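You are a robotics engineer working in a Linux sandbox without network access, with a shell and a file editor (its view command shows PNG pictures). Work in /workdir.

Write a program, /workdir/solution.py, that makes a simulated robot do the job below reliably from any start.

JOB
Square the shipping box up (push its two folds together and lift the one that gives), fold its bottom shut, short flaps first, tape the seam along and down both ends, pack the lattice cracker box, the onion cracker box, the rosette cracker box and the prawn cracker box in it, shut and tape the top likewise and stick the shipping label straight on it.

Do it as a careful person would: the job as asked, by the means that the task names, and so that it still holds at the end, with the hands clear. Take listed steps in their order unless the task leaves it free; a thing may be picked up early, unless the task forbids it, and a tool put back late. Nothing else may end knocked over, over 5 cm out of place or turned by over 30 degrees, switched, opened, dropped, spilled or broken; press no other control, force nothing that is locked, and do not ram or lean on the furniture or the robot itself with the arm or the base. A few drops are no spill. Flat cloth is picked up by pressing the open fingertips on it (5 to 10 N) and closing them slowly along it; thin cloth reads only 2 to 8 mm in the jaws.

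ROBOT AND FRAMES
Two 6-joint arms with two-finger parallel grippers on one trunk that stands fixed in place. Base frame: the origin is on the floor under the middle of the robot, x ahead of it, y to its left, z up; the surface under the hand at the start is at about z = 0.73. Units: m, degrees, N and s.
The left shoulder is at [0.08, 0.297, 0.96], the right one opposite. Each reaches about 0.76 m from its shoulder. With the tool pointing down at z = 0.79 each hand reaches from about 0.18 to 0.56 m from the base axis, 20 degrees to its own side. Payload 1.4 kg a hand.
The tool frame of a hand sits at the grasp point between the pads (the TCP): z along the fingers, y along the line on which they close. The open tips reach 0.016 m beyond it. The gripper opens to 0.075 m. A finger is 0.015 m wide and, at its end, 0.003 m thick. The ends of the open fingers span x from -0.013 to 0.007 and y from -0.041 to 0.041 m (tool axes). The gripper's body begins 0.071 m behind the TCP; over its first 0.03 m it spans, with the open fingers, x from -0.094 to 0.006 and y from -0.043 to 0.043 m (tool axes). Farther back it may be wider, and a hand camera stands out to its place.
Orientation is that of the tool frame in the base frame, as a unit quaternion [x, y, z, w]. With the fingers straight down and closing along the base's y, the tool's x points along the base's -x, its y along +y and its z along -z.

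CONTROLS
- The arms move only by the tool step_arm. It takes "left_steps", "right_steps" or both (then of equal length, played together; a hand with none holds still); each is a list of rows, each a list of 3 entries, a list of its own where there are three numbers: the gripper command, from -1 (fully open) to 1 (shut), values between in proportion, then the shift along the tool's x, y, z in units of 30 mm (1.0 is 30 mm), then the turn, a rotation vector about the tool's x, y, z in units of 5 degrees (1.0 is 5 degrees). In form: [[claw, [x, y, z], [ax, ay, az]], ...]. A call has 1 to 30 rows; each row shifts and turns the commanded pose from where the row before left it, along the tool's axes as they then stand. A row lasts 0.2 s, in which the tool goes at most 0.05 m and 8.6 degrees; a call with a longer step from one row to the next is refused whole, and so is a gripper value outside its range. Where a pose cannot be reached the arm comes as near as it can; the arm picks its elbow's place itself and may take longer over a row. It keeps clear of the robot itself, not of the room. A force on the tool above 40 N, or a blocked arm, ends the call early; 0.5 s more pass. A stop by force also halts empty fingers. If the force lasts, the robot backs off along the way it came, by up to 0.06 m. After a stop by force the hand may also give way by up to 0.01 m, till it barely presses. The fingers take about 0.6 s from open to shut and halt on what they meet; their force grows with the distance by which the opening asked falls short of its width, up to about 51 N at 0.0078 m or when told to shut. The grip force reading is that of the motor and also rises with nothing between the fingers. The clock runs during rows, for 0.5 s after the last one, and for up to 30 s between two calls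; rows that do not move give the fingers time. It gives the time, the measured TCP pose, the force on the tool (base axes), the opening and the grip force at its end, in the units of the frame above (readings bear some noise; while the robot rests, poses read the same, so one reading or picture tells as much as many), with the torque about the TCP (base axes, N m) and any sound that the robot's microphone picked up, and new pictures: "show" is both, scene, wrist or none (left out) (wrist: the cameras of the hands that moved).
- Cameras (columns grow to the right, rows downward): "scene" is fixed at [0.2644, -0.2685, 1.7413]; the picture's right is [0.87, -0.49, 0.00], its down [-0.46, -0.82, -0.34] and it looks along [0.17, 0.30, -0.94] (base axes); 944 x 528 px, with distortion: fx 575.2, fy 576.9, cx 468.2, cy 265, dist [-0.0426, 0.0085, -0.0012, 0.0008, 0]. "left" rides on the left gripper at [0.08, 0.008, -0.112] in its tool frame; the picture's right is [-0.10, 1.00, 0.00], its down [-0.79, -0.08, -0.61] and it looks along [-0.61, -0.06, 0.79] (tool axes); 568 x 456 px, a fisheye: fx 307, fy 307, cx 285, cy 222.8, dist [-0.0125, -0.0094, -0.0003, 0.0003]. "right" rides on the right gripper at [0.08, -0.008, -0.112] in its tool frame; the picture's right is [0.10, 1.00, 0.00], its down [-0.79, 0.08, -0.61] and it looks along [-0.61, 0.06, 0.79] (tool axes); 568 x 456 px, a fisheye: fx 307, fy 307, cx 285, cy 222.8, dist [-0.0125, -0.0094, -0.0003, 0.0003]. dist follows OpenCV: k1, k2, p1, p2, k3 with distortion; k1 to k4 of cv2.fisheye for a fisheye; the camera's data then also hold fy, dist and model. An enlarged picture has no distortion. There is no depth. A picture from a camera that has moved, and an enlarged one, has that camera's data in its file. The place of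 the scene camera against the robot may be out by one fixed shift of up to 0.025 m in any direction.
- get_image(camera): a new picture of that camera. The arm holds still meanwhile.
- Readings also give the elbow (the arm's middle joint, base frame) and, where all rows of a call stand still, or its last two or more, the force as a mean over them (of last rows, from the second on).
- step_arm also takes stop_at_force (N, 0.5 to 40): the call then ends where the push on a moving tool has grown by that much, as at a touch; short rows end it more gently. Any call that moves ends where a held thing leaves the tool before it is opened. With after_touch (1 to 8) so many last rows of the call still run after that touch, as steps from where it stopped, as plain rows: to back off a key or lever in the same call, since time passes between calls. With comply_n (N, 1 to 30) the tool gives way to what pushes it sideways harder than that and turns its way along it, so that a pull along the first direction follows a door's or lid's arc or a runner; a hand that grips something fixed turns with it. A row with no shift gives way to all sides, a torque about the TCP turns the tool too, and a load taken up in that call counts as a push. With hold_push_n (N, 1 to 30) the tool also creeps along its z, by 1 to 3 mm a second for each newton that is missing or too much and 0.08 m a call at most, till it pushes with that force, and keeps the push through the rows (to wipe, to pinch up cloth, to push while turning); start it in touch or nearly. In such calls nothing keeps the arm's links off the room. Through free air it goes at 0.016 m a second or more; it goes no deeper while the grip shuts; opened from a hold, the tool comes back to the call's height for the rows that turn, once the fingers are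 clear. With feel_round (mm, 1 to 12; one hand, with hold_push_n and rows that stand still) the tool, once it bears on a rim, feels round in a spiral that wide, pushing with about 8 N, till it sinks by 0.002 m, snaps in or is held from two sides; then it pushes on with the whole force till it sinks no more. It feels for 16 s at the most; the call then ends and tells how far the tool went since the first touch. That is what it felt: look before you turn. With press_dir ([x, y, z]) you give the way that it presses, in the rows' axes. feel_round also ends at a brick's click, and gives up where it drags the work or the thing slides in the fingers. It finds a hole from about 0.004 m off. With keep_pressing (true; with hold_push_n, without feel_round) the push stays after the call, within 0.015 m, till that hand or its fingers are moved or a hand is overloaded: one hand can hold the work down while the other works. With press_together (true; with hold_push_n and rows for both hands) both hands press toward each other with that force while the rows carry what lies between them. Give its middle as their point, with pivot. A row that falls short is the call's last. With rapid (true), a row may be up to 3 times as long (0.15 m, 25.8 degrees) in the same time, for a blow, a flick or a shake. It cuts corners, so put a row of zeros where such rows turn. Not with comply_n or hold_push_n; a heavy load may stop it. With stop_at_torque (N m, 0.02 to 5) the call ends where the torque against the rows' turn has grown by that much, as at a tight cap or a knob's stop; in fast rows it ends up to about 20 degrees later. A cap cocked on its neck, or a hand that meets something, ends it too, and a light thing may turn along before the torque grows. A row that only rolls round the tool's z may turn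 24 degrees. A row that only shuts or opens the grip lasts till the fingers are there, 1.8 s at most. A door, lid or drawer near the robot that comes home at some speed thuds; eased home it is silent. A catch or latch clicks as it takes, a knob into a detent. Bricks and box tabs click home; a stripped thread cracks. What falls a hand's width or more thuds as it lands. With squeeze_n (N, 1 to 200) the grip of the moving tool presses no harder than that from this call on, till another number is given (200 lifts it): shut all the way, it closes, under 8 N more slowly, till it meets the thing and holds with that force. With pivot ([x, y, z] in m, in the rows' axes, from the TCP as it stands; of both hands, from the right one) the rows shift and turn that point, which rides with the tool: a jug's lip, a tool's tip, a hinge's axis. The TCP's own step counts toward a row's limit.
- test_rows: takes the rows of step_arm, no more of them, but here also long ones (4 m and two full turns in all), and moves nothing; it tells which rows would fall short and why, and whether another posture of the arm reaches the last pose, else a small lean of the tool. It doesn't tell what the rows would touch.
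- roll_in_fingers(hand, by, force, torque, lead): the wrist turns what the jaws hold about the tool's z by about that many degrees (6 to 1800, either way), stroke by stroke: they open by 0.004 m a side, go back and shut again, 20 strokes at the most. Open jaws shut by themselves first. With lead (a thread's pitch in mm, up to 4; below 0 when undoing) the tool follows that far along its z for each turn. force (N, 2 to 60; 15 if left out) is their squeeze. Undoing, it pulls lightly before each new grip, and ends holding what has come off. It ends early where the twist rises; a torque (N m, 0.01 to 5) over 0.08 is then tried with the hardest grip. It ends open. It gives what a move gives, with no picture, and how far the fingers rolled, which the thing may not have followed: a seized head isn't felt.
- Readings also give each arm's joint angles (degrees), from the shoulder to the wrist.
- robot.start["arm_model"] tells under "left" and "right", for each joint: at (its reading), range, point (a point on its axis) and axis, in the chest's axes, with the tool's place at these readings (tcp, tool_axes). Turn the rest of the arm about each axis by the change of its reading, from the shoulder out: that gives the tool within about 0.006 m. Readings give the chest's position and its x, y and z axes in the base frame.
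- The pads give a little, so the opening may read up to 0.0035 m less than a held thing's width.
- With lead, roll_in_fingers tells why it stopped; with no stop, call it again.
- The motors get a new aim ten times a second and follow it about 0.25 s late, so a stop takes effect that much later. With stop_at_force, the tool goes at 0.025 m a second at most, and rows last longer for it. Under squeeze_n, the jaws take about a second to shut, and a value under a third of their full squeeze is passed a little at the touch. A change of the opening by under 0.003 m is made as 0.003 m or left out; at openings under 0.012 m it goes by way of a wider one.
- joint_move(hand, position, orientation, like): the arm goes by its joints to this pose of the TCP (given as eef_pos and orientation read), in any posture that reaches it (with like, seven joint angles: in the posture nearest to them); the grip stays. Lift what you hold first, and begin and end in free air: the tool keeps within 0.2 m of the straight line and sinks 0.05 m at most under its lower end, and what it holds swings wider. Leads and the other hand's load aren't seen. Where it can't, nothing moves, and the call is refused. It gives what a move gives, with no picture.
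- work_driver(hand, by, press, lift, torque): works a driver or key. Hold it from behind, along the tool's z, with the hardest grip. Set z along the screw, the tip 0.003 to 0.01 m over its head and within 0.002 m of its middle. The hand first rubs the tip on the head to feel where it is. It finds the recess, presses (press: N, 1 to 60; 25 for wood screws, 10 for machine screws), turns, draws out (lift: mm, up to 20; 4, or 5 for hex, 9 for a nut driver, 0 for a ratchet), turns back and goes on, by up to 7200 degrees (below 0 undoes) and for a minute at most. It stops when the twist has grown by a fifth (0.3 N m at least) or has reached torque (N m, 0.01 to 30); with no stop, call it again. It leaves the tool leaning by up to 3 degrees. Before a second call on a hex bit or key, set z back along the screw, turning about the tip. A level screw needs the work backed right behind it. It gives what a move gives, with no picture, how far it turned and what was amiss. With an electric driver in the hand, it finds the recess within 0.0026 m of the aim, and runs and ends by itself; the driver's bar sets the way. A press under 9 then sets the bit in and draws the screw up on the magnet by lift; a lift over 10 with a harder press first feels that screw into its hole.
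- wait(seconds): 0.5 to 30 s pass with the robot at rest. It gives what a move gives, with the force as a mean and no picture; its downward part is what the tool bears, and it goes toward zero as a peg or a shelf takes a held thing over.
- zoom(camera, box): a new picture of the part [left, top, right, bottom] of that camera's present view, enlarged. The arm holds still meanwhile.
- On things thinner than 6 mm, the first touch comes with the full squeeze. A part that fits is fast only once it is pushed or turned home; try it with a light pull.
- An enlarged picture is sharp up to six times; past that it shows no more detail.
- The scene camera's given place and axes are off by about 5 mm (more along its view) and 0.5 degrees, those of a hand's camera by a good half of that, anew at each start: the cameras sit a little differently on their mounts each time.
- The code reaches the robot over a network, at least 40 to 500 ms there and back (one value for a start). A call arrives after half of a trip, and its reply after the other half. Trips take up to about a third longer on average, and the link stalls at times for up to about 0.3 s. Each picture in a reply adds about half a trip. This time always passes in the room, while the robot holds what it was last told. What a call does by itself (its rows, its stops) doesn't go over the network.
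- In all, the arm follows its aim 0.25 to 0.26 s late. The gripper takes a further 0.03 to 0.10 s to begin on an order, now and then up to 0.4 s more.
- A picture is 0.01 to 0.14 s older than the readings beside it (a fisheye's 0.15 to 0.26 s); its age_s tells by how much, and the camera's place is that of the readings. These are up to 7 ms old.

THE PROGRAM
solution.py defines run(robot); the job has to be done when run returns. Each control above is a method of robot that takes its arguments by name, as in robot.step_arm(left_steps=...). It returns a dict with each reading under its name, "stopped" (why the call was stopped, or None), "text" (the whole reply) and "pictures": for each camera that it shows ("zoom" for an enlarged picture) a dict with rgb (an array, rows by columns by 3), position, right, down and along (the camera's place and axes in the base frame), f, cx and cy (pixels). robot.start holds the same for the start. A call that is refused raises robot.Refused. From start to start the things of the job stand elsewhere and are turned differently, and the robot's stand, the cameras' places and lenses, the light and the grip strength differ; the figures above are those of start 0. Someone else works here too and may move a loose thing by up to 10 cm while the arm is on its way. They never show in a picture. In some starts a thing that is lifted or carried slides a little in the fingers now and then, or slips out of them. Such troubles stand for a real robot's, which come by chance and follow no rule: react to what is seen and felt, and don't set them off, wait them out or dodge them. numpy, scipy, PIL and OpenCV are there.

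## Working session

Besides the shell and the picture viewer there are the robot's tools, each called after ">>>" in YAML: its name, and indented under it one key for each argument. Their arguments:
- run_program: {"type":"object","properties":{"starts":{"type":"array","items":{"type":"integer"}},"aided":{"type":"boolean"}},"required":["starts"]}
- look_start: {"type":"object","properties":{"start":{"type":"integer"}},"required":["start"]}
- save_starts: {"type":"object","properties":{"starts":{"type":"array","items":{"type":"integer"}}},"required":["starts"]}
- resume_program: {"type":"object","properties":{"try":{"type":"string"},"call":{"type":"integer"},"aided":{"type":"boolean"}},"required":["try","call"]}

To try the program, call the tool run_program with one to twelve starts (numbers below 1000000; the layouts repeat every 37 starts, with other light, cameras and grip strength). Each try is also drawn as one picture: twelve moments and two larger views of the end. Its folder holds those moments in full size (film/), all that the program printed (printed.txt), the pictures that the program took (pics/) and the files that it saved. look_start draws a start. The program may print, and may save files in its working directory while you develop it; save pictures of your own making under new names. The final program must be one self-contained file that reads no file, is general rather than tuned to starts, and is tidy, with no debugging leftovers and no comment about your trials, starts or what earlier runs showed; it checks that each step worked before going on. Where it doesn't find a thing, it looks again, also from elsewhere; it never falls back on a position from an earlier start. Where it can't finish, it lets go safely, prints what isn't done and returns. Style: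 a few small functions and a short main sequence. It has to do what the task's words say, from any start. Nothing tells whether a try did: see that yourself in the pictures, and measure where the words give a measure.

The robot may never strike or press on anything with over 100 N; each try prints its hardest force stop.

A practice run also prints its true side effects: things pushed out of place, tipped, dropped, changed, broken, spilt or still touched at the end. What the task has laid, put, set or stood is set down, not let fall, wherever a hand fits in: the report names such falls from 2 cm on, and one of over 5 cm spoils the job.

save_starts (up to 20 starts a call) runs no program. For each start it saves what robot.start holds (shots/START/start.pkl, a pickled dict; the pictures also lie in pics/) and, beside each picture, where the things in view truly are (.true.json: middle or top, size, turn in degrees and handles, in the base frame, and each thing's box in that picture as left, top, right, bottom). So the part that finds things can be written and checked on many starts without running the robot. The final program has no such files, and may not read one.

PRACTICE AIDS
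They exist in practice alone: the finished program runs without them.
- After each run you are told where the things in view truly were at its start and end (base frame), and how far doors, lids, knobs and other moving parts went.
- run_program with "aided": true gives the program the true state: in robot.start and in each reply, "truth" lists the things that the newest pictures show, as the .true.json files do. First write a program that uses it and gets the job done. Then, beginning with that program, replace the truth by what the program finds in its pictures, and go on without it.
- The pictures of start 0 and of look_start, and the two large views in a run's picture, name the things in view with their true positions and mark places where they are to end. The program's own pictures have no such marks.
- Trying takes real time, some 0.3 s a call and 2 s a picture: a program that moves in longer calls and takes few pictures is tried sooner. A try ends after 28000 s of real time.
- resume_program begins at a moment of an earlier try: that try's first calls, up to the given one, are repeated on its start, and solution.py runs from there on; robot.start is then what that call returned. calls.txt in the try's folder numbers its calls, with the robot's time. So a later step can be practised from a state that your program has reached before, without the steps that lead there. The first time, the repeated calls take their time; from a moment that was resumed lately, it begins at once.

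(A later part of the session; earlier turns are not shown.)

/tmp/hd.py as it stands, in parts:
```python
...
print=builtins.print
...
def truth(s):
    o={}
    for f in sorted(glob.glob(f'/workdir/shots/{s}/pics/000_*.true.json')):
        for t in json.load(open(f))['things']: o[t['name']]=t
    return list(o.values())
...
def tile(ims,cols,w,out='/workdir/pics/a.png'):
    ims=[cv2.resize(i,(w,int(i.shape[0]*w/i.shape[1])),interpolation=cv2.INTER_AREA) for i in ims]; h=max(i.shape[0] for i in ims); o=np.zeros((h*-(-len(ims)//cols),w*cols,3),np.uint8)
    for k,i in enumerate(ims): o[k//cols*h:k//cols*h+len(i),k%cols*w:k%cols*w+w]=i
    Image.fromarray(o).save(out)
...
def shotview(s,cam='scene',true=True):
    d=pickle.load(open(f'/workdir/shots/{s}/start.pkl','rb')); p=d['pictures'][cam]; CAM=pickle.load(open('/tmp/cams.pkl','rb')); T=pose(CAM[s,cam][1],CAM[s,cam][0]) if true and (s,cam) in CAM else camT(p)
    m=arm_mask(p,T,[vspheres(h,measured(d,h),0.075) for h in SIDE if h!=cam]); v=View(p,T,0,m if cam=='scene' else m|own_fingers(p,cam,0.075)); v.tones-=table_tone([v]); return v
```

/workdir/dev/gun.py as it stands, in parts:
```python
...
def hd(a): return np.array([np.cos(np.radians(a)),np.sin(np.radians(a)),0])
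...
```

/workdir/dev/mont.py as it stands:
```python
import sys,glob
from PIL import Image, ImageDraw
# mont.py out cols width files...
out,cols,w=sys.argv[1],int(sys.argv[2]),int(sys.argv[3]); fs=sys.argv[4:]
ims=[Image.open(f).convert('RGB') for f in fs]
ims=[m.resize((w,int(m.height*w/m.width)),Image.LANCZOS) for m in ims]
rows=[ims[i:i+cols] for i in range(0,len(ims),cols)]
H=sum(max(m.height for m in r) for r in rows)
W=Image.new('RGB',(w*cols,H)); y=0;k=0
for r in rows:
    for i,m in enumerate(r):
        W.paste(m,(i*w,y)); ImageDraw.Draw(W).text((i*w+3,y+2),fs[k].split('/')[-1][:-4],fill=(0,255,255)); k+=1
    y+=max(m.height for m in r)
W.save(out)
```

```bash
cd /workdir/dev; cat col.py; for i in 27 28 29 30 31 32; do echo "# e$i"; cat e$i.py; done
```

```text
def hand_spheres(w=0.0):
    S=[]
    for s in(-1,1):
        y=s*(w/2+0.002)
        S+=[(0.003,y,0.012,.004),(-0.009,y,0.012,.004),(0.002,y,-0.025,.005),(-0.045,y,-0.025,.005),(0,y,-0.055,.007),(-0.07,y,-0.052,.006)]
        S+=[(x,s*0.028,-0.086,.016) for x in(-0.079,-0.044,-0.009)]
    S+=[(-0.044,0,-0.122,.036),(-0.044,0,-0.1665,.04),(0.03,0,-0.122,.012),(0.085,0,-0.118,.022)]
    return np.array(S)
def spheres(h,T,w=0.0):
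    q=ik(h,T)[0]; _,(a,e,j4,j5)=fk(h,q,True); S=hand_spheres(w)
    P=[np.c_[S[:,:3]@T[:3,:3].T+T[:3,3],S[:,3]]]
    az=rot([0,0,1],-SIDE[h]*q[0]); out=-(az@rot([0,1,0],q[1]+q[2]+q[3]))[:,0]
    P.append([[*(j5+0.07*out),.034],[*(j4+0.04*out),.034]]+[[*(a+(e-a)*k),.045] for k in(.3,.65,1)]+[[*(e+(j4-e)*k),.04] for k in(.25,.5,.75,1)])
    return np.vstack(P)
def armgap(A,B): return (np.linalg.norm(A[:,None,:3]-B[None,:,:3],axis=2)-A[:,None,3]-B[None,:,3]).min()
def boxgap(S,F,half):
    d=np.abs((S[:,:3]-F[:3,3])@F[:3,:3])-half
    return (np.linalg.norm(np.maximum(d,0),axis=1)+np.minimum(d.max(1),0)-S[:,3]).min()
def bframe(c,head,z): return pose([c[0],c[1],z],rot([0,0,1],head))
def at(F,*p): return F[:3,:3]@p+F[:3,3]
def flap_tip(B,e,half,ph,r,along,R,o):
    """B: x along the seam; e: inward direction (box axes)"""
    e=np.array(e,float); t=np.radians(ph)
    p=-half*e+r*(np.cos(t)*Z+np.sin(t)*e)+0.002*(np.sin(t)*Z-np.cos(t)*e)+along
    return tip(at(B,*p),B[:3,:3]@R,o)
def short_pose(B,h,ph,r=0.055,fw=None):
    s=SIDE[h]; e=np.array([s,0,0.]); ln=np.interp(ph,[0,70,135],[45,40,14])
    fw=(0 if h=='left' else 20) if fw is None else fw
    z=-Z+np.tan(np.radians(ln))*e+np.tan(np.radians(fw))*np.array([0,1,0])
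    return flap_tip(B,e,0.11,ph,r,np.array([0,0.02*fw/20,0]),frame(z,-e),(np.interp(ph,[30,90],[-0.013,0.007]),0,0.016))
def truebox(b,k='bottom',z=None):
    look(b); P={}
    for n in('left','right','front','back'):
        t=tr(b.r,f'shipping box {n} {k} flap')
        if t: P[n]=(np.array(t['pivot']),unit(t['axis']))
    n='back' if 'back' in P else 'front'; a=P[n][1]*[1,1,0]; a=unit(a*np.sign(a@[1,-1,0]))
    c=(P['front'][0]+P['back'][0])/2 if 'front' in P and 'back' in P else (P['left'][0]+P['right'][0])/2
    return bframe(c,np.degrees(np.arctan2(a[1],a[0])),P[n][0][2]-0.004)
def head(F): return np.degrees(np.arctan2(F[1,0],F[0,0]))
def short_pose(B,h,ph,r=0.055,fw=0,off=0.0,ln=None):
    s=SIDE[h]; e=np.array([s,0,0.]); ln=np.interp(ph,[0,90,140],[45,45,28]) if ln is None else ln
    R=rot([1,0,0],fw)@frame(-Z+np.tan(np.radians(ln))*e,-e)
    return flap_tip(B,e,0.11,ph,r,np.array([0,off,0]),R,(np.interp(ph,[30,90],[-0.013,0.007]),0,0.016))
def anchor_pose(B,h,side=-1,psi=40,along=0.06):
    s=SIDE[h]; e=np.array([s,0,0.]); R=frame(-Z+np.tan(np.radians(psi))*e,-e)
    return pose(at(B,-s*along,side*0.082,0.064),B[:3,:3]@R)
def hinge(b,n,k='bottom'):
    t=tr(b.r,f'shipping box {n} {k} flap'); a=unit(np.array(t['axis'])*[1,1,0]); return np.array(t['pivot']),a*np.sign(a@[1,-1,0])
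def nearframe(b):
    look(b); p,a=hinge(b,'front'); return bframe(p+0.082*np.cross(Z,a),np.degrees(np.arctan2(a[1],a[0])),0.908)
def squeeze_short(b,B,F=4.5,show=(),w=0.06,top=140):
    def S(ph,f,r=None):
        o={}
        for h in('left','right'):
            e=SIDE[h]*B[:3,0]; t=np.radians(ph)
            T=short_pose(B,h,ph,np.interp(ph,[0,60,140],[0.066,0.062,0.055]))
            o[h]=push(h,T,f*(np.cos(t)*e-np.sin(t)*Z))
        return o
    def out(P,d,z): return {h:sh(T,-d*SIDE[h]*B[:3,0]+z*Z) for h,T in P.items()}
    g=gap2grip(w); jgo(b,**out(S(0,0),0.05,0.05),gl=g,gr=g); b.go(**out(S(0,0),0.03,0))
    for ph,f in((0,0),(5,F),(20,F),(35,F),(50,F),(70,F),(90,F),(115,F),(top,F)):
        b.go(**S(ph,f),v=0.01,**({'show':'scene'} if ph in show else {})); rep3(b,ph)
    P=[S(110,0),S(80,0),S(50,0),out(S(30,0),0.04,0.03)]
    b.go(**{h:[p[h] for p in P] for h in P[0]},v=0.015,show='scene'); rep3(b,'back')
def square(b,B,over=137):
    A=anchor_pose(B,'left')
    def wp(th,z):
        t=np.radians(th); return tip(at(B,0.112+0.125*np.cos(t),-0.08+0.125*np.sin(t),z-0.025),B[:3,:3]@rot([0,0,1],-8)@frame([-np.tan(np.radians(60)),0,-1],[1,0,0]),(-0.013,0,0.016))
    W=sh(wp(50,0.025),0.05*B[:3,0]); jgo(b,left=up(A,0.025),right=sh(W,0.06*Z),gr=1)
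    b.go(right=[W]+[wp(th,0.025) for th in(60,90,110,125,over)],v=0.015,show='scene'); rep3(b,'over')
    b.go(right=[wp(th,0.025) for th in(115,95,70)],v=0.015); rep3(b,'back')
    b.go(right=[wp(th,0.025) for th in(80,93)],v=0.01); rep3(b,'sq')
    b.go(left=up(A,-0.005),right=wp(93,0),v=0.01); rep3(b,'down')
    b.go(gl=-0.5,hold=2); b.go(left=sh(A,0.07*Z-0.06*B[:3,0]),right=sh(b.cmd['right'],0.05*B[:3,0]))
def midframe(b,k='bottom',z=0.908):
    look(b); l,r=hinge(b,'left',k)[0],hinge(b,'right',k)[0]; d=r-l
    return bframe((l+r)/2,np.degrees(np.arctan2(d[1],d[0])),z)
def lag(b,h,cap=12.):
    """joint offset between command and arm, limited to that of a push of cap newtons"""
    q=joints(b.r,h); d=ik(h,b.cmd[h])[0]-ik(h,b.T(h))[0]
    e=np.linalg.norm(b.cmd[h][:3,3]-b.T(h)[:3,3]); return d*min(1,cap/300/max(e,1e-6))
def off(h,T,d): return fk(h,ik(h,T)[0]+d)
def track(b,cap=12.,**kw):
    a={h:off(h,kw.pop(h),lag(b,h,cap)) for h in('left','right') if h in kw}
    return b.go(**a,**kw)
def err(b,P): return ' '.join(f'{h[0]}{((b.T(h)[:3,3]-T[:3,3])*1000).round().astype(int)}' for h,T in P.items())
def square(b,B,over=137):
    A=anchor_pose(B,'left'); U=up(A,0.025)
    def wp(th,z):
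        t=np.radians(th); return tip(at(B,0.112+0.125*np.cos(t),-0.08+0.125*np.sin(t),z-0.025),B[:3,:3]@rot([0,0,1],-8)@frame([-np.tan(np.radians(60)),0,-1],[1,0,0]),(-0.013,0,0.016))
    W=sh(wp(50,0.025),0.05*B[:3,0]); jgo(b,left=U,right=sh(W,0.02*Z),gr=1)
    b.go(right=[W]+[wp(th,0.025) for th in(60,90,110)],v=0.015)
    for th in(125,over): track(b,left=U,right=wp(th,0.025),v=0.015); rep3(b,th)
    b.go(left=[U]*3,right=[wp(th,0.025) for th in(115,95,70)],v=0.015); rep3(b,'back')
    b.go(right=wp(85,0.025),v=0.01); track(b,left=U,right=wp(91,0.025)); rep3(b,'sq')
    b.go(left=up(b.cmd['left'],-0.03),right=up(b.cmd['right'],-0.025),v=0.01); rep3(b,'down')
    b.go(right=sh(b.cmd['right'],0.05*B[:3,0])); b.go(gl=-0.7,hold=2); b.go(left=sh(b.T('left'),0.07*Z-0.06*B[:3,0]))
def squeeze_short(b,B,show=(),w=0.06,top=140):
    S=lambda ph: {h:short_pose(B,h,ph,np.interp(ph,[0,60,140],[0.064,0.062,0.055]),fw=np.interp(ph,[0,90],[10,0])) for h in('left','right')}
    def out(P,d,z): return {h:sh(T,-d*SIDE[h]*B[:3,0]+z*Z) for h,T in P.items()}
    g=gap2grip(w); jgo(b,**out(S(0),0.04,0.01),gl=g,gr=g); b.go(**out(S(0),0.015,0))
    for ph in(0,12,24,36,50,65,80,100,120,top):
        track(b,**S(ph),v=0.01,**({'show':'scene'} if ph in show else {})); rep3(b,f'{ph} {err(b,S(ph))}')
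    P=[S(110),S(80),S(50),out(S(30),0.04,0.02)]
    b.go(**{h:[p[h] for p in P] for h in P[0]},v=0.015,show='scene'); rep3(b,'back')
def two_pose(B,h,ph,side=-1):
    return short_pose(B,h,ph,np.interp(ph,[0,60,140],[0.060,0.064,0.055]),off=side*np.interp(ph,[45,80],[0.022,0]),fw=np.interp(ph,[45,90],[12,4]),ln=np.interp(ph,[0,60,100,140],[28,38,38,28]))
def fold_short(b,B,h,A,show=(),top=140):
    o='left' if h=='right' else 'right'; e=SIDE[h]*B[:3,0]
    S=lambda ph: two_pose(B,h,ph)
    jgo(b,**{h:sh(S(0),-0.09*e),'g'+h[0]:gap2grip(0.062)}); b.go(**{h:sh(S(0),-0.02*e)},v=0.015)
    for ph in(0,10,20,32,45,60,75,90,115,top):
        P={h:S(ph),o:A}; track(b,**P,v=0.01,**({'show':'scene'} if ph in show else {})); rep3(b,f'{ph} {err(b,P)}')
    b.go(**{h:[S(110),S(80),S(50),sh(S(30),-0.05*e+0.01*Z)],o:[A]*4},v=0.015,show='scene'); rep3(b,'back')
def far_pose(B,ph,r=0.06,along=-0.07,yaw=15,pit=50):
    return flap_tip(B,[0,-1,0],0.082,ph,r,np.array([along,0,0.004]),down(yaw,pit),(0.005,0,0.016))
def near_pose(B,ph,along=-0.02):
    ln=np.interp(ph,[0,60],[22,42])
    return flap_tip(B,[0,1,0],0.082,ph,np.interp(ph,[0,50],[0.055,0.06]),np.array([along,0,0.004]),down(90,ln),(np.interp(ph,[30,90],[-0.013,0.007]),0,0.016))
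def hold_pose(B,z=0.0,along=-0.07,pit=45):
    return tip(at(B,along,0,0.008+z),B[:3,:3]@down(0,pit),(0.007,0,0.016))
def rep4(b,tag,hs=('left','right')):
    s=boxstate(b.r).replace('None','-'); import re
    print(f'{tag} t={b.r["time"]:.0f}',' '.join(f'{h[0]}F{np.round(b.r[h+"_contact_force"]).astype(int)}' for h in hs),re.sub(r'(?<=\d)\.\d(?=[,\] ])','',s[s.find('yaw'):s.find(' top')]).replace('(l,r,f,b)',''),s[4:s.find('yaw')])
def fold_short(b,B,h,A,show=(),top=152):
    o='left' if h=='right' else 'right'; e=SIDE[h]*B[:3,0]
    S=lambda ph: two_pose(B,h,ph)
    jgo(b,**{h:sh(S(0),-0.09*e),'g'+h[0]:gap2grip(0.062)}); b.go(**{h:sh(S(0),-0.02*e)},v=0.015)
    for ph in(0,15,30,45,60,75,95,120,top):
        P={h:S(ph),o:A}; track(b,cap=12 if ph<70 else 4,**P,v=0.01,**({'show':'scene'} if ph in show else {}))
        if ph in(45,75,top): rep4(b,f'{ph} {err(b,P)}')
    b.go(**{h:[S(110),S(80),S(50),sh(S(30),-0.05*e+0.01*Z)],o:[A]*4},v=0.015,show='scene'); rep4(b,'back')
def swap(b):
    B=nearframe(b); a=B[:3,0]
    A=anchor_pose(B,'right',along=0.07); b.go(right=[sh(A,0.05*Z+0.04*a),A],gr=-0.6,v=0.02); track(b,right=A); b.go(gr=1,hold=2); print(b.r['right_grip_width'])
    b.go(gl=-0.6,hold=2); b.go(left=sh(b.cmd['left'],0.055*Z-0.05*a)); b.go(left=sh(two_pose(B,'left',0),-0.07*a+0.04*Z)); rep4(b,'swap')
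def fold_long(b,B):
    a,c=B[:3,0],B[:3,1]
    L=lambda ph: far_pose(B,ph,r=np.interp(ph,[60,115],[0.06,0.055]),along=-0.04,yaw=np.interp(ph,[-20,45],[18,8]),pit=np.interp(ph,[60,115],[58,45])); R=lambda ph: near_pose(B,ph,-0.005)
    b.go(gr=-0.6,hold=2)
    b.go(left=[sh(L(-15),-0.08*a+0.03*Z),L(-15)],right=[sh(b.cmd['right'],0.055*Z+0.04*a),sh(R(0),-0.04*c+0.05*Z)],gl=1,v=0.02)
    b.go(right=sh(R(0),-0.02*c),gr=-0.9)
    for f,n in((0,0),(12,12),(25,25),(40,40),(60,40),(80,40),(100,40),(120,40),(80,40),(45,40),(40,60),(40,80),(40,100),(40,120),(40,80),(30,40),(-5,0)):
        P=dict(left=L(f),right=R(n)); track(b,cap=8 if max(f,n)<70 else 4,**P,v=0.01,**({'show':'scene'} if (f,n) in((40,40),(120,40),(40,120),(-5,0)) else {})); rep4(b,f'{f},{n} {err(b,P)}')
def servo(b,cap=12.,tol=0.005,n=3,show=None,**P):
    kw={k:P.pop(k) for k in list(P) if k not in('left','right')}
    for k in range(n):
        track(b,cap=cap,**P,**{'v':0.012,**kw})
        if max(np.linalg.norm(b.T(h)[:3,3]-T[:3,3]) for h,T in P.items())<tol: break
    if show: look(b,show)
    return k
def two_pose(B,h,ph,side=-1):
    I=lambda x,y: np.interp(ph,x,y)
    return short_pose(B,h,ph,I([0,40,90,150],[0.062,0.067,0.062,0.058]),off=side*I([45,80],[0.022,0]),fw=I([45,90],[12,4]),ln=I([0,60,100,140],[28,38,38,28]))
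def fold_short(b,B,h,A,show=(),top=150):
    o='left' if h=='right' else 'right'; e=SIDE[h]*B[:3,0]
    S=lambda ph: two_pose(B,h,ph)
    jgo(b,**{h:sh(S(0),-0.09*e),'g'+h[0]:gap2grip(0.062)}); b.go(**{h:sh(S(0),-0.02*e)},v=0.015)
    for ph in(0,15,30,45,60,80,105,130,top):
        P={h:S(ph),o:A}; k=servo(b,cap=12 if ph<70 else 7,**P,show='scene' if ph in show else None)
        if ph in(30,45,60,top): rep4(b,f'{ph} {k} {err(b,P)}')
    b.go(**{h:[S(110),S(80),S(50),sh(S(30),-0.05*e+0.01*Z)],o:[A]*4},v=0.015,show='scene'); rep4(b,'back')
def fold_long(b,B):
    a,c=B[:3,0],B[:3,1]
    L=lambda ph: far_pose(B,ph,r=np.interp(ph,[60,115],[0.064,0.058]),along=-0.04,yaw=np.interp(ph,[-20,45],[18,8]),pit=np.interp(ph,[60,115],[58,45])); R=lambda ph: near_pose(B,ph,-0.005)
    b.go(gr=-0.6,hold=2); U=sh(b.cmd['right'],0.05*Z+0.03*a)
    b.go(right=U,v=0.02); jgo(b,left=sh(L(-20),-0.08*a+0.03*Z),right=sh(R(0),-0.05*c+0.05*Z),gl=1)
    b.go(left=L(-20),right=sh(R(0),-0.025*c),gr=-0.9,show='scene'); rep4(b,'ready')
    for f,n in((0,0),(15,15),(30,30),(45,45),(70,40),(95,40),(120,40),(80,40),(40,40),(40,70),(40,95),(40,120),(40,80),(30,40),(-5,0)):
        P=dict(left=L(f),right=R(n)); k=servo(b,cap=10,n=3 if max(f,n)>=45 or f==n else 1,**P,show='scene' if (f,n) in((45,45),(120,40),(40,120),(-5,0)) else None); rep4(b,f'{f},{n} {k} {err(b,P)}')
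        if np.linalg.norm(b.T('left')[:3,3]-P['left'][:3,3])>0.03: return
def two_pose(B,h,ph,side=-1):
    I=lambda x,y: np.interp(ph,x,y)
    return short_pose(B,h,ph,I([0,40,90,150],[0.062,0.067,0.062,0.058]),off=I([45,80,140],[side*0.022,0,0.012]),fw=I([45,90,140],[12,6,12]),ln=I([0,60,100,140,165],[28,38,38,24,10]))
def fold_short(b,B,h,A,show=(),top=165):
    o='left' if h=='right' else 'right'; e=SIDE[h]*B[:3,0]
    S=lambda ph: two_pose(B,h,ph)
    jgo(b,**{h:sh(S(0),-0.09*e),'g'+h[0]:gap2grip(0.062)}); b.go(**{h:sh(S(0),-0.02*e)},v=0.015)
    for ph in(0,15,30,45,60,80,110,140,top):
        P={h:S(ph),o:A}; k=servo(b,cap=12 if ph<70 else 8,n=3 if ph in(15,30,45,top) else 1,**P,show='scene' if ph in show else None)
        if ph in(45,top): rep4(b,f'{ph} {k} {err(b,P)}')
    b.go(**{h:[S(140),S(110),S(80),S(50),sh(S(30),-0.05*e+0.01*Z)],o:[A]*5},v=0.02,show='scene'); rep4(b,'back')
def fold_long(b,B):
    a,c=B[:3,0],B[:3,1]
    L=lambda ph: far_pose(B,ph,r=0.062,along=-0.04,yaw=np.interp(ph,[-20,45],[18,8]),pit=np.interp(ph,[45,95],[58,45])); R=lambda ph: near_pose(B,ph,-0.005)
    b.go(gr=-0.6,hold=2); U=sh(b.cmd['right'],0.05*Z+0.03*a)
    b.go(right=U,v=0.02); jgo(b,left=sh(L(-25),-0.08*a+0.03*Z),right=sh(R(0),-0.05*c+0.05*Z),gl=1)
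    b.go(left=L(-25),right=sh(R(0),-0.025*c),gr=-0.9,show='scene'); rep4(b,'ready')
    for f,n in((0,0),(15,15),(30,30),(45,45),(70,40),(95,40),(60,40),(40,70),(40,95),(30,50),(-5,0)):
        P=dict(left=L(f),right=R(n)); k=servo(b,cap=12,n=3 if 95 in(f,n) or f==n else 1,**P,show='scene' if (f,n) in((45,45),(95,40),(40,95),(-5,0)) else None); rep4(b,f'{f},{n} {k} {err(b,P)}')
        if np.linalg.norm(b.T('left')[:3,3]-P['left'][:3,3])>0.03: return
def fold_short(b,B,h,A,show=(),top=166):
    o='left' if h=='right' else 'right'; e=SIDE[h]*B[:3,0]
    S=lambda ph: two_pose(B,h,ph)
    jgo(b,**{h:sh(S(0),-0.09*e),'g'+h[0]:gap2grip(0.062)}); b.go(**{h:sh(S(0),-0.02*e)},v=0.015)
    for ph in(0,15,30,45,60,80):
        P={h:S(ph),o:A}; k=servo(b,cap=12 if ph<70 else 8,n=3 if ph in(15,30,45) else 1,**P)
    b.go(**{h:[S(110),push(h,S(140),-2*e),push(h,S(top),-4*e)],o:[A,push(o,A,2*e),push(o,A,4*e)]},v=0.012); rep4(b,f'ff {err(b,{h:S(top),o:A})}')
    for k in range(5):
        P={h:sh(S(top),(b.T(o)[:3,3]-A[:3,3])*[1,1,0]),o:A}; e1=(b.T(h)[:3,3]-P[h][:3,3])@e
        if e1<0.002: break
        track(b,cap=14,**P); rep4(b,f'{k} {e1:.3f} {err(b,P)}')
    b.go(**{h:[S(140),S(110),S(80),S(50),sh(S(30),-0.05*e+0.01*Z)],o:[A]*5},v=0.02,show='scene'); rep4(b,'back')
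def fold_long(b,B):
    a,c=B[:3,0],B[:3,1]
    L=lambda ph: far_pose(B,ph,r=0.062,along=-0.025,yaw=np.interp(ph,[-20,45],[16,5]),pit=np.interp(ph,[45,95],[60,52])); R=lambda ph: near_pose(B,ph,-0.015)
    b.go(gr=-0.6,hold=2); U=sh(b.cmd['right'],0.05*Z+0.03*a)
    b.go(right=U,v=0.02); jgo(b,left=sh(L(-25),-0.08*a+0.03*Z),right=sh(R(0),-0.05*c+0.05*Z),gl=1)
    b.go(left=L(-25),right=sh(R(0),-0.025*c),gr=-1,show='scene'); rep4(b,'ready')
    for f,n in((0,0),(15,15),(30,30),(45,45),(70,35),(95,35),(60,35),(35,70),(35,95),(30,50),(-5,0)):
        P=dict(left=L(f),right=R(n)); k=servo(b,cap=12,n=3 if 95 in(f,n) or f==n else 1,**P,show='scene' if (f,n) in((45,45),(95,35),(35,95),(-5,0)) else None); rep4(b,f'{f},{n} {k} {err(b,P)}')
        if np.linalg.norm(b.T('left')[:3,3]-P['left'][:3,3])>0.03: return

def unwedge(b,B,A):
    e=-B[:3,0]; W=up(two_pose(B,'right',0),-0.075)
    b.go(right=[sh(W,-0.03*e),W,push('right',W,5*e)],left=[A,A,push('left',A,-4*e)],v=0.012,hold=2,show='scene'); rep4(b,'pushed')
    b.go(right=[sh(W,-0.03*e),sh(W,-0.05*e+0.08*Z)],left=[A,A],v=0.02,show='scene'); rep4(b,'unwedged')
def panels(B,l=0,r=0,n=0,f=0):
    o=[(B@pose([0,0,-0.047],np.eye(3)),np.array([0.112,0.082,0.05]))]
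    for ph,e,half,w,z in((l,[1,0,0],0.11,0.076,0),(r,[-1,0,0],0.11,0.076,0),(n,[0,1,0],0.082,0.107,0.004),(f,[0,-1,0],0.082,0.107,0.004)):
        e=np.array(e,float); t=np.radians(ph); u=np.cos(t)*Z+np.sin(t)*e
        o.append((B@pose(-half*e+z*Z+0.04*u,frame(u,np.cross(Z,e))),np.array([w,0.002,0.04])))
    return o
def bodygap(h,T,w,pan):
    S=spheres(h,T,w); keep=[i for i in range(len(S)) if i not in(0,1,2,3,9,10,11,12)]
    return round(1000*min(boxgap(S[keep],F,hf) for F,hf in pan))
def long_poses(B,ph):
    I=lambda x,y: np.interp(ph,x,y)
    L=far_pose(B,ph,r=I([0,45],[0.06,0.052]),along=I([35,75],[-0.03,-0.06]),yaw=I([-20,45],[24,8]),pit=I([0,60],[52,50]))
    R=flap_tip(B,[0,1,0],0.082,ph,I([0,45],[0.056,0.052]),np.array([I([35,75],[-0.02,0.03]),0,0.004]),down(90,I([0,60],[22,42])),(I([30,90],[-0.013,0.007]),0,0.016))
    return dict(left=L,right=R)
def fold_long(b,B):
    a,c=B[:3,0],B[:3,1]; S=lambda ph: long_poses(B,ph); L=S(-25)['left']; R=S(0)['right']
    b.go(gr=-0.2,hold=2); U=sh(b.cmd['right'],0.05*Z+0.03*a)
    b.go(right=U,v=0.02,show='scene'); rep4(b,'off'); jgo(b,left=sh(L,-0.06*a+0.05*Z),right=sh(R,-0.05*c+0.05*Z),gl=1)
    b.go(left=L,right=sh(R,-0.025*c),gr=-1,show='scene'); rep4(b,'ready')
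    for ph in(0,15,28,40,52,64,78,94):
        P=S(ph); k=servo(b,cap=14,n=3,**P,show='scene' if ph in(40,94) else None); rep4(b,f'{ph} {k} {err(b,P)}')
    P=[S(70),S(45),S(20)]
    b.go(**{h:[p[h] for p in P]+[up(P[-1][h],0.04)] for h in SIDE},v=0.015,show='scene'); rep4(b,'rest')
class Hyb:
    """position target with a push along F; sideways errors are integrated, along F the target follows the surface"""
    def __init__(s,h,pt=np.zeros(3),load=None): s.h=h; s.d=np.zeros(3); s.pt=np.array(pt,float); s.load=load
    def cmd(s,T,F):
        s.T,s.F=T,np.array(F,float); U=sh(T,s.d); L=[(s.F,at(U,*s.pt))]
        if s.load is not None: L.append((s.load[0]*Z,at(U,*s.load[1])))
        return pushes(s.h,U,L)
    def update(s,b,gain=0.8):
        e=at(s.T,*s.pt)-at(b.T(s.h),*s.pt); s.e=e
        if np.linalg.norm(s.F)>0.5:
            n=unit(s.F); s.d=s.d-(s.d@n)*n+gain*(e-(e@n)*n)-np.clip(e@n,-0.012,0.012)*n
        else: s.d=s.d+gain*e
        return e
# e27
def run(robot):
    b=Bot(robot,'053_start25'); B=nearframe(b); a=B[:3,0]; Hi=np.linalg.inv(H2)
    R=Hyb('right',at(Hi,*ROLLER),(5.0,at(Hi,*COM)))
    def rp(tag): rep4(b,f'{tag} {((roller(b)-B[:3,3])@B[:3,:3]*1000).round()} {[l for l in b.r["text"].split(chr(10)) if "sound" in l or "heard" in l or "micro" in l]}',['right'])
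    def mv(x,z,be,fa,fz,c=-0.004,**k): b.go(right=R.cmd(gunat(at(B,x,c,z),-a,be)@H2,fa*a+fz*Z),v=0.01,show='scene',**k); R.update(b,0.5); rp(f'{x},{z}')
    print([k for k in b.r if 'left' not in k and 'right' not in k])
    mv(0.0,0.012,5,0,-8)
    T=b.T('left'); b.go(left=[T,up(T,0.03),sh(T,0.06*Z-0.08*a)],v=0.015,show='scene'); rp('off')
    V=pose([0.42,0.27,0.88],down(-72,40)); jgo(b,left=V,gl=-1)
    for x,be,f in((-0.035,15,-2),(-0.07,30,-1),(-0.1,45,-5)): mv(x,0.012,be,0,f)
    mv(-0.135,0.02,55,0,0); mv(-0.13,-0.005,55,0,0)
    for x,z in((-0.118,-0.01),(-0.113,-0.025),(-0.108,-0.04),(-0.103,-0.058)): mv(x,z,55,0,0)
    mv(-0.103,-0.058,25,0,0); mv(-0.16,-0.02,25,0,0); mv(-0.16,0.06,15,0,0); look(b,'left')
    mv(0.2,0.08,0,0,0); zoomat(b,at(B,0,0,0),0.12)
    G2=gunpose(0.46,-0.46,58); jgo(b,right=guncmd(up(G2,0.15),H2),w=4); setdown(b,G2,H2)
    jgo(b,right=pose([0.5,-0.33,0.9],down(70,35))); look(b,'right')
# e28
H2=pose([0.04,0,-0.004],down(180,-10))
def run(robot):
    b=Bot(robot,'058_start25'); G2=gunpose(0.44,-0.54,45)
    B=nearframe(b); tape(b,B,H2)
    jgo(b,left=pose([0.33,0.15,0.9],down(-45,45)),right=guncmd(gunat(at(B,0.1,-0.1,0.08),-B[:3,0],0),H2),w=4); jgo(b,right=guncmd(up(G2,0.15),H2),w=4); setdown(b,G2,H2); look(b,'left'); zoomat(b,at(B,0,0,0),0.13)
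# e29
H=pose([0.04,0,-0.004],down(180,-10))
def run(robot):
    b=Bot(robot,'058_start25'); B=nearframe(b)
    a=B[:3,0]; Hi=np.linalg.inv(H); R=Hyb('right',at(Hi,*ROLLER),(5.0,at(Hi,*COM)))
    def mv(x,z,be,fa,fz,gain=0.4,**k):
        b.go(right=R.cmd(gunat(at(B,x,0,z),-a,be)@H,fa*a+fz*Z),v=0.012,**k); R.update(b,gain)
        print(f'{x},{z},{fz} {((roller(b,H)-B[:3,3])@B[:3,:3]*1000).round()} {b.r.get("heard","")}',np.round(np.array(b.r['right_contact_force'])@B[:3,:3]))
    jgo(b,right=guncmd(gunat(at(B,0.11,0,0.06),-a,-10),H),w=4)
    mv(0.105,0.03,-10,0,0,0.8); mv(0.105,0.022,-10,0,0,0.8)
    for x,f in((0.105,3),(0.105,7),(0.095,7),(0.085,7),(0.075,7),(0.065,7),(0.08,7),(0.09,7),(0.07,7),(0.055,7)): mv(x,0.014,-10,0,-f)
    mv(0.055,0.03,-10,0,0); mv(0.03,0.03,-10,0,0)
    for x,f in((0.03,7),(0.02,7),(0.01,7)): mv(x,0.014,-10,0,-f)
    mv(0.01,0.03,-10,0,0)
    for z in(0.05,0.07,0.09,0.11): mv(0.01,z,-10,0,0)
    mv(0.2,0.11,-10,0,0); zoomat(b,at(B,0.05,0,0),0.09)
# e30
H=pose([0.04,0,-0.004],down(180,-10))
def run(robot):
    b=Bot(robot,'060_start25'); B=nearframe(b)
    jgo(b,right=guncmd(up(gunpose(0.44,-0.54,45),0.2),H),w=5); zoomat(b,at(B,0.05,0,0),0.09)
# e31
def run(robot):
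    b=Bot(robot,'062_start25'); jgo(b,left=pose([0.3,0.2,1.0],down(-20,40)),right=pose([0.3,-0.42,0.98],down(20,30)))
    M0=bframe((0.505,-0.149),-36,0.861); M1=bframe((0.49,-0.08),-20,0.842)
    tumble(b,M0,M1)
    jgo(b,left=pose([0.3,0.25,1.0],down(-20,40))); look(b)
    t=tr(b.r,'shipping box'); M1=bframe(np.array(t['centre'])+0.0815*hd(t['yaw']+90),t['yaw'],0.842) if t else M1
    print(M1[:3,3],head(M1),t)
    stand_by_flap(b,'right',M1@pose([0,0,0],rot([0,1,0],-90)),bframe((0.47,-0.05),-80,0.786))
# e32
def fw(b):
    t=tr(b.r,'shipping box'); return np.array(t['centre']),t['yaw'],t['tilt']
def trial(b,pl,pr,w,F):
    look(b); c,yaw,_=fw(b); M0=bframe(c[:2]+0.0815*hd(yaw+90)[:2],yaw,0.861)
    Hh={h:clamp_pose([0,-SIDE[h],0],p[0],p[2],p[1],0.0) for h,p in(('left',pl),('right',pr))}
    for h,p in(('left',pl),('right',pr)):
        if p[0]<50: Hh[h]=sh(Hh[h],0.025*(rot([0,1,0],p[2])@[0,0,-1.]))
    P=lambda M,o=0: {h:sh(M@Hh[h],o*SIDE[h]*M[:3,1]) for h in SIDE}
    g=gap2grip(w); jgo(b,**P(M0,0.04),gl=g,gr=g); servo(b,**P(M0,0.012),n=2)
    d={h:b.cmd[h][:3,3]-P(M0,0.012)[h][:3,3] for h in SIDE}
    C=lambda M,f: {h:push(h,sh(P(M)[h],d[h]),-f*SIDE[h]*M[:3,1]) for h in SIDE}
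    b.go(**C(M0,F),v=0.02); o=f'{pl} {pr} w{w} F{F}:'
    for k in range(3):
        b.go(**C(up(M0,0.04),F),v=0.02,hold=2 if k else 0); look(b); c2,y2,t2=fw(b); o+=f' t{b.r["time"]:.1f} {((c2-c)@M0[:3,:3]*1000).round()} y{y2-yaw:.0f} t{t2}'
    print(o,err(b,P(up(M0,0.04))))
    M1=bframe([0.49,-0.13]-(c2-c)[:2],-32-(y2-yaw),0.861)
    b.go(**C(up(M1,0.03),F),v=0.02); b.go(**C(up(M1,-0.004),F),v=0.02); b.go(**{h:[C(M1,0)[h],P(M1,0.05)[h]] for h in SIDE},v=0.02)
def run(robot):
    b=Bot(robot,'062_start25'); jgo(b,left=pose([0.3,0.2,1.0],down(-20,40)),right=pose([0.3,-0.42,0.98],down(20,30)))
    trial(b,(44,-1,315),(44,-1,0),0.055,9)
    trial(b,(60,-1,295),(60,-1,0),0.055,9)
    trial(b,(60,-1,295),(60,-1,0),0.0,9)
    trial(b,(44,-1,315),(44,-1,0),0.055,15)
    trial(b,(60,-1,295),(60,-1,0),0.055,15)
```

```bash
cd /workdir/dev; for i in 33 34 35 36 37 38 39 40; do echo "# e$i"; cat e$i.py; done; cat /tmp/c6.py; cat last.sh
```

```text
# e33
def run(robot):
    global PAR,CL
    b=Bot(robot,'062_start25'); jgo(b,left=pose([0.3,0.2,1.0],down(-20,40)),right=pose([0.3,-0.42,0.98],down(20,30)))
    PAR=[(l,p) for l in(64,) for p in range(0,360,10)]; CL={h:np.array([clamp_pose(h,*p) for p in PAR]) for h in SIDE}
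    M0=bframe((0.505,-0.149),-36,0.861); M1=bframe((0.49,-0.08),-20,0.842); F=12
    A=M0@pose([-0.065,0,-0.012],np.eye(3)); E=M1@pose([-0.01,0,0.065],rot([0,1,0],20))
    K=lambda s,z: pose(np.r_[lerp(A,E,s)[:2,3],z],lerp(A,E,s)[:3,:3])
    Ms=[A,K(0.05,0.87),K(0.15,0.89),K(0.3,0.91),K(0.5,0.93),K(0.75,0.95),K(1,0.96),K(1,0.93),E]; W={h:clamp_search(h,Ms) for h in SIDE}
    P=lambda k,o=0: {h:sh(W[h][k],o*SIDE[h]*Ms[k][:3,1]) for h in SIDE}
    jgo(b,**P(0,0.04),gl=1,gr=1); servo(b,**P(0,0.015),n=2)
    d={h:b.cmd[h][:3,3]-P(0,0.015)[h][:3,3] for h in SIDE}
    def mv(k,f,dz=0):
        b.go(**{h:push(h,sh(W[h][k],d[h]+dz*Z),-f*SIDE[h]*Ms[k][:3,1]) for h in SIDE},v=0.015,w=5,show='scene'); n=Ms[k][:3,1]
        for h in SIDE:
            e=W[h][k][:3,3]-b.T(h)[:3,3]; d[h]+=0.6*(e-(e@n)*n)
        s=boxstate(b.r); t=tr(b.r,'shipping box front bottom flap') or tr(b.r,'shipping box back bottom flap')
        print(k,[((b.T(h)[:3,3]-W[h][k][:3,3])@Ms[k][:3,:3]*1000).round() for h in SIDE],[np.degrees(Rot.from_matrix(W[h][k][:3,:3].T@b.T(h)[:3,:3]).as_rotvec()).round() for h in SIDE],s[:s.find('wall')],b.r.get('heard',''),t and t['axis'])
        if k in(0,2): zoomat(b,Ms[k][:3,3],0.15)
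        return b.T('left')[:3,3]@n-b.T('right')[:3,3]@n
    mv(0,3); w=mv(0,F)
    for k in range(1,9):
        if mv(k,F)<w-0.03: return
    mv(8,F,-0.012); mv(8,0); b.go(**P(8,0.04),v=0.015,show='scene'); print(boxstate(b.r))
# e34
def run(robot):
    b=Bot(robot,'068_start25'); U=bframe((0.487,-0.077),-27,0.844)@pose([0,0,0],rot([0,1,0],-90))
    transit(b,'left',pose([0.3,0.25,1.0],down(-20,40)),solid(U)+clutter(b.r))
    stand_by_flap(b,'right',U,bframe((0.47,-0.05),-80,0.786))
# e35
def run(robot):
    b=Bot(robot,'070_start25'); G=anchor_pose(up(np.eye(4),0.05),'right',along=0.06); U=bframe((0.44,0.0),-80,0.786)
    b.go(right=up(U@G,0.012),v=0.015); servo(b,right=U@G,n=2); b.go(gr=-0.6,hold=3); T=b.T('right'); b.go(right=sh(T,-0.06*T[:3,2]))
    U=upright(b); print(U[:3,3],head(U)); transit(b,'right',pose([0.3,-0.4,0.98],down(20,30)),solid(U))
    for n,c,z in(('lattice',1,-0.027),('prawn',-1,-0.027),('rosette',1,0.011),('onion',-1,0.011)):
        n+=' cracker box'; obs=pick(b,n,U); U=place(b,U,c,z,obs,n)
    transit(b,'left',pose([0.3,0.25,1.0],down(-20,40)),solid(U),show='scene'); zoomat(b,U[:3,3],0.16)
# e36
def run(robot):
    b=Bot(robot,'070_start25'); G=anchor_pose(up(np.eye(4),0.05),'right',along=0.06); U=bframe((0.44,0.0),-80,0.786)
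    b.go(right=up(U@G,0.012),v=0.015); servo(b,right=U@G,n=2); b.go(gr=-0.6,hold=3); T=b.T('right'); b.go(right=sh(T,-0.06*T[:3,2]))
    U=upright(b); print(U[:3,3],head(U)); transit(b,'right',pose([0.3,-0.4,0.98],down(20,30)),solid(U))
    for n,c,z in(('lattice',1,-0.027),('prawn',-1,-0.027),('rosette',1,0.011),('onion',-1,0.011)):
        n+=' cracker box'; obs=pick(b,n,U); U=place(b,U,c,z,obs,n)
    transit(b,'left',pose([0.3,0.25,1.0],down(-20,40)),solid(U),show='scene')
    U=upright(b); B=fold_top(b,U,bframe((0.45,-0.06),-83,0.786)); squeeze_long(b,B)
# e37
H2=pose([0.04,0,-0.004],down(180,-10))
def topframe(b):
    look(b); t=tr(b.r,'shipping box')
    if not t: return up(upright(b),0.047)
    y=(t['yaw']+120)%180-120; return bframe(np.array(t['centre'])+0.082*hd(y+90),y,0.833)
def run(robot):
    b=Bot(robot,'070_start25'); leave(b,'right'); U=upright(b); transit(b,'left',pose([0.3,0.25,1.0],down(-20,40)),solid(U))
    B=fold_top(b,U,bframe((0.45,-0.08),-83,0.786)); close_long(b,B,bframe((0.47,-0.12),-40,0.833),topframe)
    G2=gunpose(0.44,-0.54,45); jgo(b,right=pose([0.3,-0.4,0.98],down(20,30))); grab(b,G2,H2); b.go(right=guncmd(up(G2,0.15),H2),v=0.012)
    B=topframe(b); rep5(b,'tape'); tape(b,B,H2)
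    jgo(b,left=pose([0.33,0.15,0.95],down(-45,45)),right=guncmd(gunat(at(B,0.1,-0.1,0.08),-B[:3,0],0),H2),w=4); jgo(b,right=guncmd(up(G2,0.15),H2),w=4); setdown(b,G2,H2); zoomat(b,at(B,0,0,0),0.15)
    zoomat(b,[0.665,0.283,0.805],0.09)
# e38
def lab(b,tag):
    look(b); t=tr(b.r,'shipping label'); print(tag,b.r['time'],'F',b.r['left_contact_force'],'w',b.r['left_grip_width'],b.T('left')[:3,3].round(3),t and (t['centre'],t['yaw'],t['tilt'],t['foot_top_z']),b.r.get('heard',''))
def run(robot):
    b=Bot(robot,'081_start25'); B=topframe(b); U=up(B,-0.047); box=[(U,np.array([0.113,0.083,0.052]))]; obs=clutter(b.r)+box
    t=tr(b.r,'shipping label'); a=t['yaw']+90; d=hd(a); e=np.array(t['centre'])-0.057*d
    T=pose(e+0.004*Z,flat_hand(a,72,1))
    transit(b,'left',sh(T,-0.05*d+0.01*Z),obs,gl=gap2grip(0.03)); servo(b,left=sh(T,-0.04*d),n=3,tol=0.002); look(b,'left')
    servo(b,left=T,n=3,tol=0.002); look(b,'left'); zoomat(b,e,0.09); lab(b,'at')
    b.go(gl=1,hold=4,squeeze_n=200); lab(b,'shut'); look(b,'left')
    for dz,dx in((0.01,0),(0.025,0.005),(0.05,0.01),(0.08,0)):
        track(b,left=sh(T,dz*Z+dx*d),v=0.008); lab(b,f'lift {dz}')
    look(b,'left'); zoomat(b,e+0.07*Z,0.12)
    P=pose(at(B,-0.057,0.036,0.08),B[:3,:3]@flat_hand(0,72,1))
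    transit(b,'left',P,obs,held=np.array([[0,0,0.06,0.05]]),v=0.02); servo(b,left=P,n=2); lab(b,'over'); look(b,'left'); zoomat(b,P[:3,3],0.15)
    jgo(b,right=pose(at(B,0,-0.2,0.06),B[:3,:3]@down(90,45))); look(b,'right')
# e39
def lab(b,tag):
    look(b); t=tr(b.r,'shipping label'); print(tag,b.r['time'],'F',b.r['left_contact_force'],b.r['right_contact_force'],'w',b.r['left_grip_width'],b.T('left')[:3,3].round(3),t and (((t['centre']-BB[:3,3])@BB[:3,:3]).round(3),t['yaw']+90-head(BB),t['tilt'],t['foot_top_z']),b.r.get('heard',''))
def run(robot):
    global BB
    b=Bot(robot,'082_start25'); BB=B=bframe((0.522,-0.142),-31,0.835)
    P=lambda a,z,p: pose(at(B,a,0.036,z),B[:3,:3]@flat_hand(0,p,1))
    servo(b,left=P(-0.03,0.085,72),n=2); lab(b,'above')
    for a,z,p in((-0.032,0.065,74),(-0.043,0.045,78),(-0.052,0.025,80),(-0.056,0.012,80)):
        servo(b,left=P(a,z,p),n=2,tol=0.003); lab(b,f'{z}')
    look(b,'right')
    K=lambda a,z: tip(at(B,a,0.036,z),B[:3,:3]@down(90,40),(0.007,0,0.016))
    jgo(b,right=K(0.025,0.05),gr=gap2grip(0.03)); servo(b,right=K(0.025,0.02),n=2); R=Hyb('right',(0.007,0,0.016)); R.d=b.cmd['right'][:3,3]-K(0.025,0.02)[:3,3]
    b.go(right=R.cmd(K(0.025,0),-8*Z),v=0.01); R.update(b); lab(b,'pressed'); zoomat(b,at(B,0,0,0),0.12)
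    b.go(gl=gap2grip(0.012),hold=3); lab(b,'open'); look(b,'left')
    for a in(-0.07,-0.09,-0.13):
        track(b,left=P(a,0.014,80),v=0.008); lab(b,f'back {a}')
    look(b,'left'); zoomat(b,at(B,0,0,0),0.12)
    T=b.T('right'); b.go(right=[T,up(T,0.04)]); jgo(b,right=pose(at(B,0,-0.2,0.06),B[:3,:3]@down(90,45))); look(b,'right'); lab(b,'free'); zoomat(b,at(B,0,0,0),0.12)
# e40
def postures(h,n):
    s=SIDE[h]; rng=np.random.default_rng(3); o=[]
    while len(o)<n:
        p=np.array([rng.uniform(0.25,0.52),s*rng.uniform(-0.15,0.35),rng.uniform(0.87,1.0)])
        R=down(-s*rng.uniform(-30,90),rng.uniform(0,62))@rot([0,0,1],rng.choice([0,0,1,-1])*rng.uniform(0,90)); T=pose(p,R)
        if ik(h,T)[1]<10 or clearance(h,T[None],TRUNK)[0]<0.09: continue
        c=at(T,0.08,0,-0.112); ax=R@[-0.61,0,0.79]
        if ax@unit(np.array([0.5,0.05,0.76])-c)<0.8: continue
        o.append(T)
    return o
def run(robot):
    b=Bot(robot); D=[]; park={h:pose([0.15,0.55*SIDE[h],1.0],down(40*SIDE[h],20)) for h in SIDE}
    obs=[(pose([0.5,0,0.76],np.eye(3)),np.array([0.4,0.8,0.05]))]
    for h in SIDE: transit(b,h,park[h],obs)
    r=robot.get_image(camera='scene'); D.append(('scene',b.r,r))
    for h in SIDE:
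        for T in postures(h,22):
            transit(b,h,T,obs,hold=1,v=0.045,w=8); r=robot.get_image(camera=h); D.append((h,dict(b.r,cmd=b.cmd[h]),r))
        transit(b,h,park[h],obs)
    for h,x,r in D:
        for p in r['pictures'].values(): p.pop('rgb')
    pickle.dump(D,open('cal.pkl','wb'))
exec(open('/tmp/hd.py').read())
from scipy.optimize import least_squares
OUT=pickle.load(open('/tmp/cal_out.pkl','rb'))
def diff(A,B): return np.r_[np.degrees(Rot.from_matrix(A[:3,:3]@B[:3,:3].T).as_rotvec()),A[:3,3]-B[:3,3]]
def grav(h,q):
    O,A,R,p=vlinks(h,q); M=[((O[1]+O[2])/2,1.0,2),((O[2]+O[3])/2,1.0,3),(O[4],0.5,4),(p+R@[-0.04,0,-0.11],0.7,6)]
    return np.array([sum(A[i]@np.cross(c-O[i],[0,0,-9.81*m]) for c,m,n in M if i<n) for i in range(6)])
for s in(3,13,25,29):
  for h in SIDE:
    D=[o for o in OUT if o[:2]==(s,h) and o[6]>0.75]; G=[grav(h,o[2]) for o in D]
    for name,sd in(('none',[1e-6]*24),('off',[2]*6+[1e-6]*18),('off+mount',[2]*6+[.3]*3+[.003]*3+[1e-6]*12),('+grav',[2]*6+[.3]*3+[.003]*3+[.2]*3+[1]*3+[1e-6]*6),('+play',[2]*6+[.3]*3+[.003]*3+[.2]*3+[1]*3+[1.]*6)):
        sd=np.array(sd)
        def pred(z,o,g):
            T=fk(h,o[2]); U=fk(h,o[2]+z[:6]+z[12:18]*g+z[18:]*np.tanh(g/0.03)); C=np.linalg.inv(T)@o[3]; return U@C@pose(z[9:12],turned(z[6:9])),U,np.linalg.inv(C)
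        def res(z): return np.concatenate([np.linalg.cholesky(o[5]).T@diff(pred(z*sd,o,g)[0],nudged(o[3],o[4])) for o,g in zip(D,G)]+[z])
        f=least_squares(res,np.zeros(24),loss='soft_l1',f_scale=2,max_nfev=8); z=f.x*sd
        E=np.array([diff(pred(z,o,g)[0]@pred(z,o,g)[2],nudged(o[3],o[4])@pred(z,o,g)[2]) for o,g in zip(D,G)])
        print(s,h[0],len(D),'%-9s'%name,'chi %.1f'%np.sqrt(np.mean(f.fun**2)),'rot',np.sqrt((E[:,:3]**2).sum(1).mean()).round(1),'tcp',(np.sqrt((E[:,3:]**2).mean(0))*1000).round(1),*([z[:6].round(1)] if name in('off','+play') else []),*([z[12:18].round(2),z[18:].round(1)] if name=='+play' else []))
#!/bin/bash
# last.sh [n pics] [cols] [width] [pattern]: log + montage of the latest run
cd /workdir; d=$(ls -d runs/* | tail -1); echo $d; cut -c1-${W:-200} $d/log.txt | tail -${L:-70}; grep -i -A6 "traceback" $d/printed.txt | head -20
python3 dev/mont.py pics/a.png ${2:-3} ${3:-520} $(ls $d/pics/*${4:-}.png | tail -${1:-3})
```

```bash
cd /workdir; cat > /tmp/t1.py <<'E'
exec(open('/tmp/hd.py').read())
for t in truth(3):
    if 'flap' in t['name'] or 'wall' in t['name']: continue
    print({k:v for k,v in t.items() if k not in('box',)})
import collections
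print(collections.Counter(t['name'] for s in range(37) for t in truth(s) if 'flap' not in t['name'] and 'wall' not in t['name']))
E
python3 /tmp/t1.py; cat /tmp/top2.py; cat lay.py
```

```text
{'name': 'shipping box', 'centre': [0.496, -0.051, 0.732], 'size': [0.22, 0.101, 0.004], 'yaw': -70.0, 'tilt': 0, 'foot_top_z': [0.73, 0.733]}
{'name': 'lattice cracker box', 'centre': [0.39, 0.188, 0.749], 'size': [0.085, 0.054, 0.038], 'yaw': -113.0, 'tilt': 0, 'foot_top_z': [0.73, 0.768]}
{'name': 'shipping box inside', 'top': [0.454, -0.066, 0.813], 'size': [0.208, 0.148], 'yaw': -70.0}
{'name': 'onion cracker box', 'centre': [0.387, 0.364, 0.749], 'size': [0.085, 0.054, 0.038], 'yaw': -160.0, 'tilt': 0, 'foot_top_z': [0.73, 0.768]}
{'name': 'rosette cracker box', 'centre': [0.508, 0.14, 0.749], 'size': [0.085, 0.054, 0.038], 'yaw': 65.0, 'tilt': 0, 'foot_top_z': [0.73, 0.768]}
{'name': 'prawn cracker box', 'centre': [0.522, 0.268, 0.749], 'size': [0.085, 0.054, 0.038], 'yaw': 59.0, 'tilt': 0, 'foot_top_z': [0.73, 0.768]}
{'name': 'shipping label', 'centre': [0.644, 0.243, 0.805], 'size': [0.076, 0.114, 0.0], 'yaw': -107.0, 'tilt': 0, 'foot_top_z': [0.804, 0.806]}
{'name': 'label feeder', 'centre': [0.669, 0.235, 0.767], 'size': [0.12, 0.118, 0.075], 'yaw': -107.0, 'tilt': 0, 'foot_top_z': [0.73, 0.805]}
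Counter({'lattice cracker box': 37, 'shipping box inside': 37, 'onion cracker box': 37, 'rosette cracker box': 37, 'prawn cracker box': 37, 'shipping label': 37, 'shipping box': 29, 'label feeder': 28, 'red tape gun': 5, 'leaflet': 2})
exec(open('/tmp/hd.py').read())
CAM=pickle.load(open('/tmp/cams.pkl','rb'))
def topview(s,k=400,z=0.73):
    p=pickle.load(open(f'/workdir/shots/{s}/start.pkl','rb'))['pictures']['scene']; x,y=np.meshgrid(np.arange(1.0,-0.1,-1/k),np.arange(0.7,-0.95,-1/k),indexing='ij')
    uv=project(p,np.c_[x.ravel(),y.ravel(),np.full(x.size,z)],*CAM.get((s,'scene'),(None,None))).reshape(*x.shape,2).astype(np.float32)
    im=cv2.remap(p['rgb'],uv[...,0],uv[...,1],cv2.INTER_LINEAR); f=lambda x,y:(int((0.7-y)*k),int((1-x)*k))
    for a in np.arange(0,1,0.2):
        for b in np.arange(-0.8,0.7,0.2): cv2.circle(im,f(a,b),1,(0,0,255),-1)
    for sy in(0.3,-0.3): cv2.circle(im,f(0.06,sy),4,(255,0,0),-1)
    cv2.circle(im,f(0.45,-0.08),4,(0,255,0),-1); cv2.putText(im,str(s),(4,22),0,0.8,(255,255,0),2); return im,f
if __name__=='__main__': tile([topview(int(s))[0] for s in sys.argv[1:]],4,495)
import json,glob,pickle,numpy as np
def truth(s):
    th={}
    for c in ['scene','left','right']:
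        for t in json.load(open(f'shots/{s}/pics/000_{c}.true.json'))['things']:
            th.setdefault(t['name'],t)
    return th
if __name__=='__main__':
  for s in range(37):
    th=truth(s)
    d=pickle.load(open(f'shots/{s}/start.pkl','rb'))
    i=th['shipping box inside']; yaw=np.radians(i['yaw'])
    u=np.array([np.cos(yaw),np.sin(yaw)]); v=np.array([-u[1],u[0]])
    c=np.array(i['top'][:2])+0.045*v
    mid=c+0.08*u
    g=th.get('red tape gun'); f=th.get('label feeder'); l=th.get('shipping label')
    print(s,'flatmid',mid.round(3),'yaw',i['yaw'],'| label',l and (l['centre'][:2],l['yaw']),'| gun',g and (g['centre'][:2],g['yaw'],g['handles']),'| cam',d['pictures']['scene']['position'].round(2),round(d['pictures']['scene']['f']), 'L',np.round(d['left_eef_pos'],2),'R',np.round(d['right_eef_pos'],2))
```

```bash
cd /workdir; cat > /tmp/t2.py <<'E'
exec(open('/tmp/hd.py').read())
ims=[]
for s in(3,9,14,25,27,21):
    v=shotview(s); ims.append(v.p['rgb'])
tile(ims,3,640)
E
python3 /tmp/t2.py
```

```text
(no output)
```

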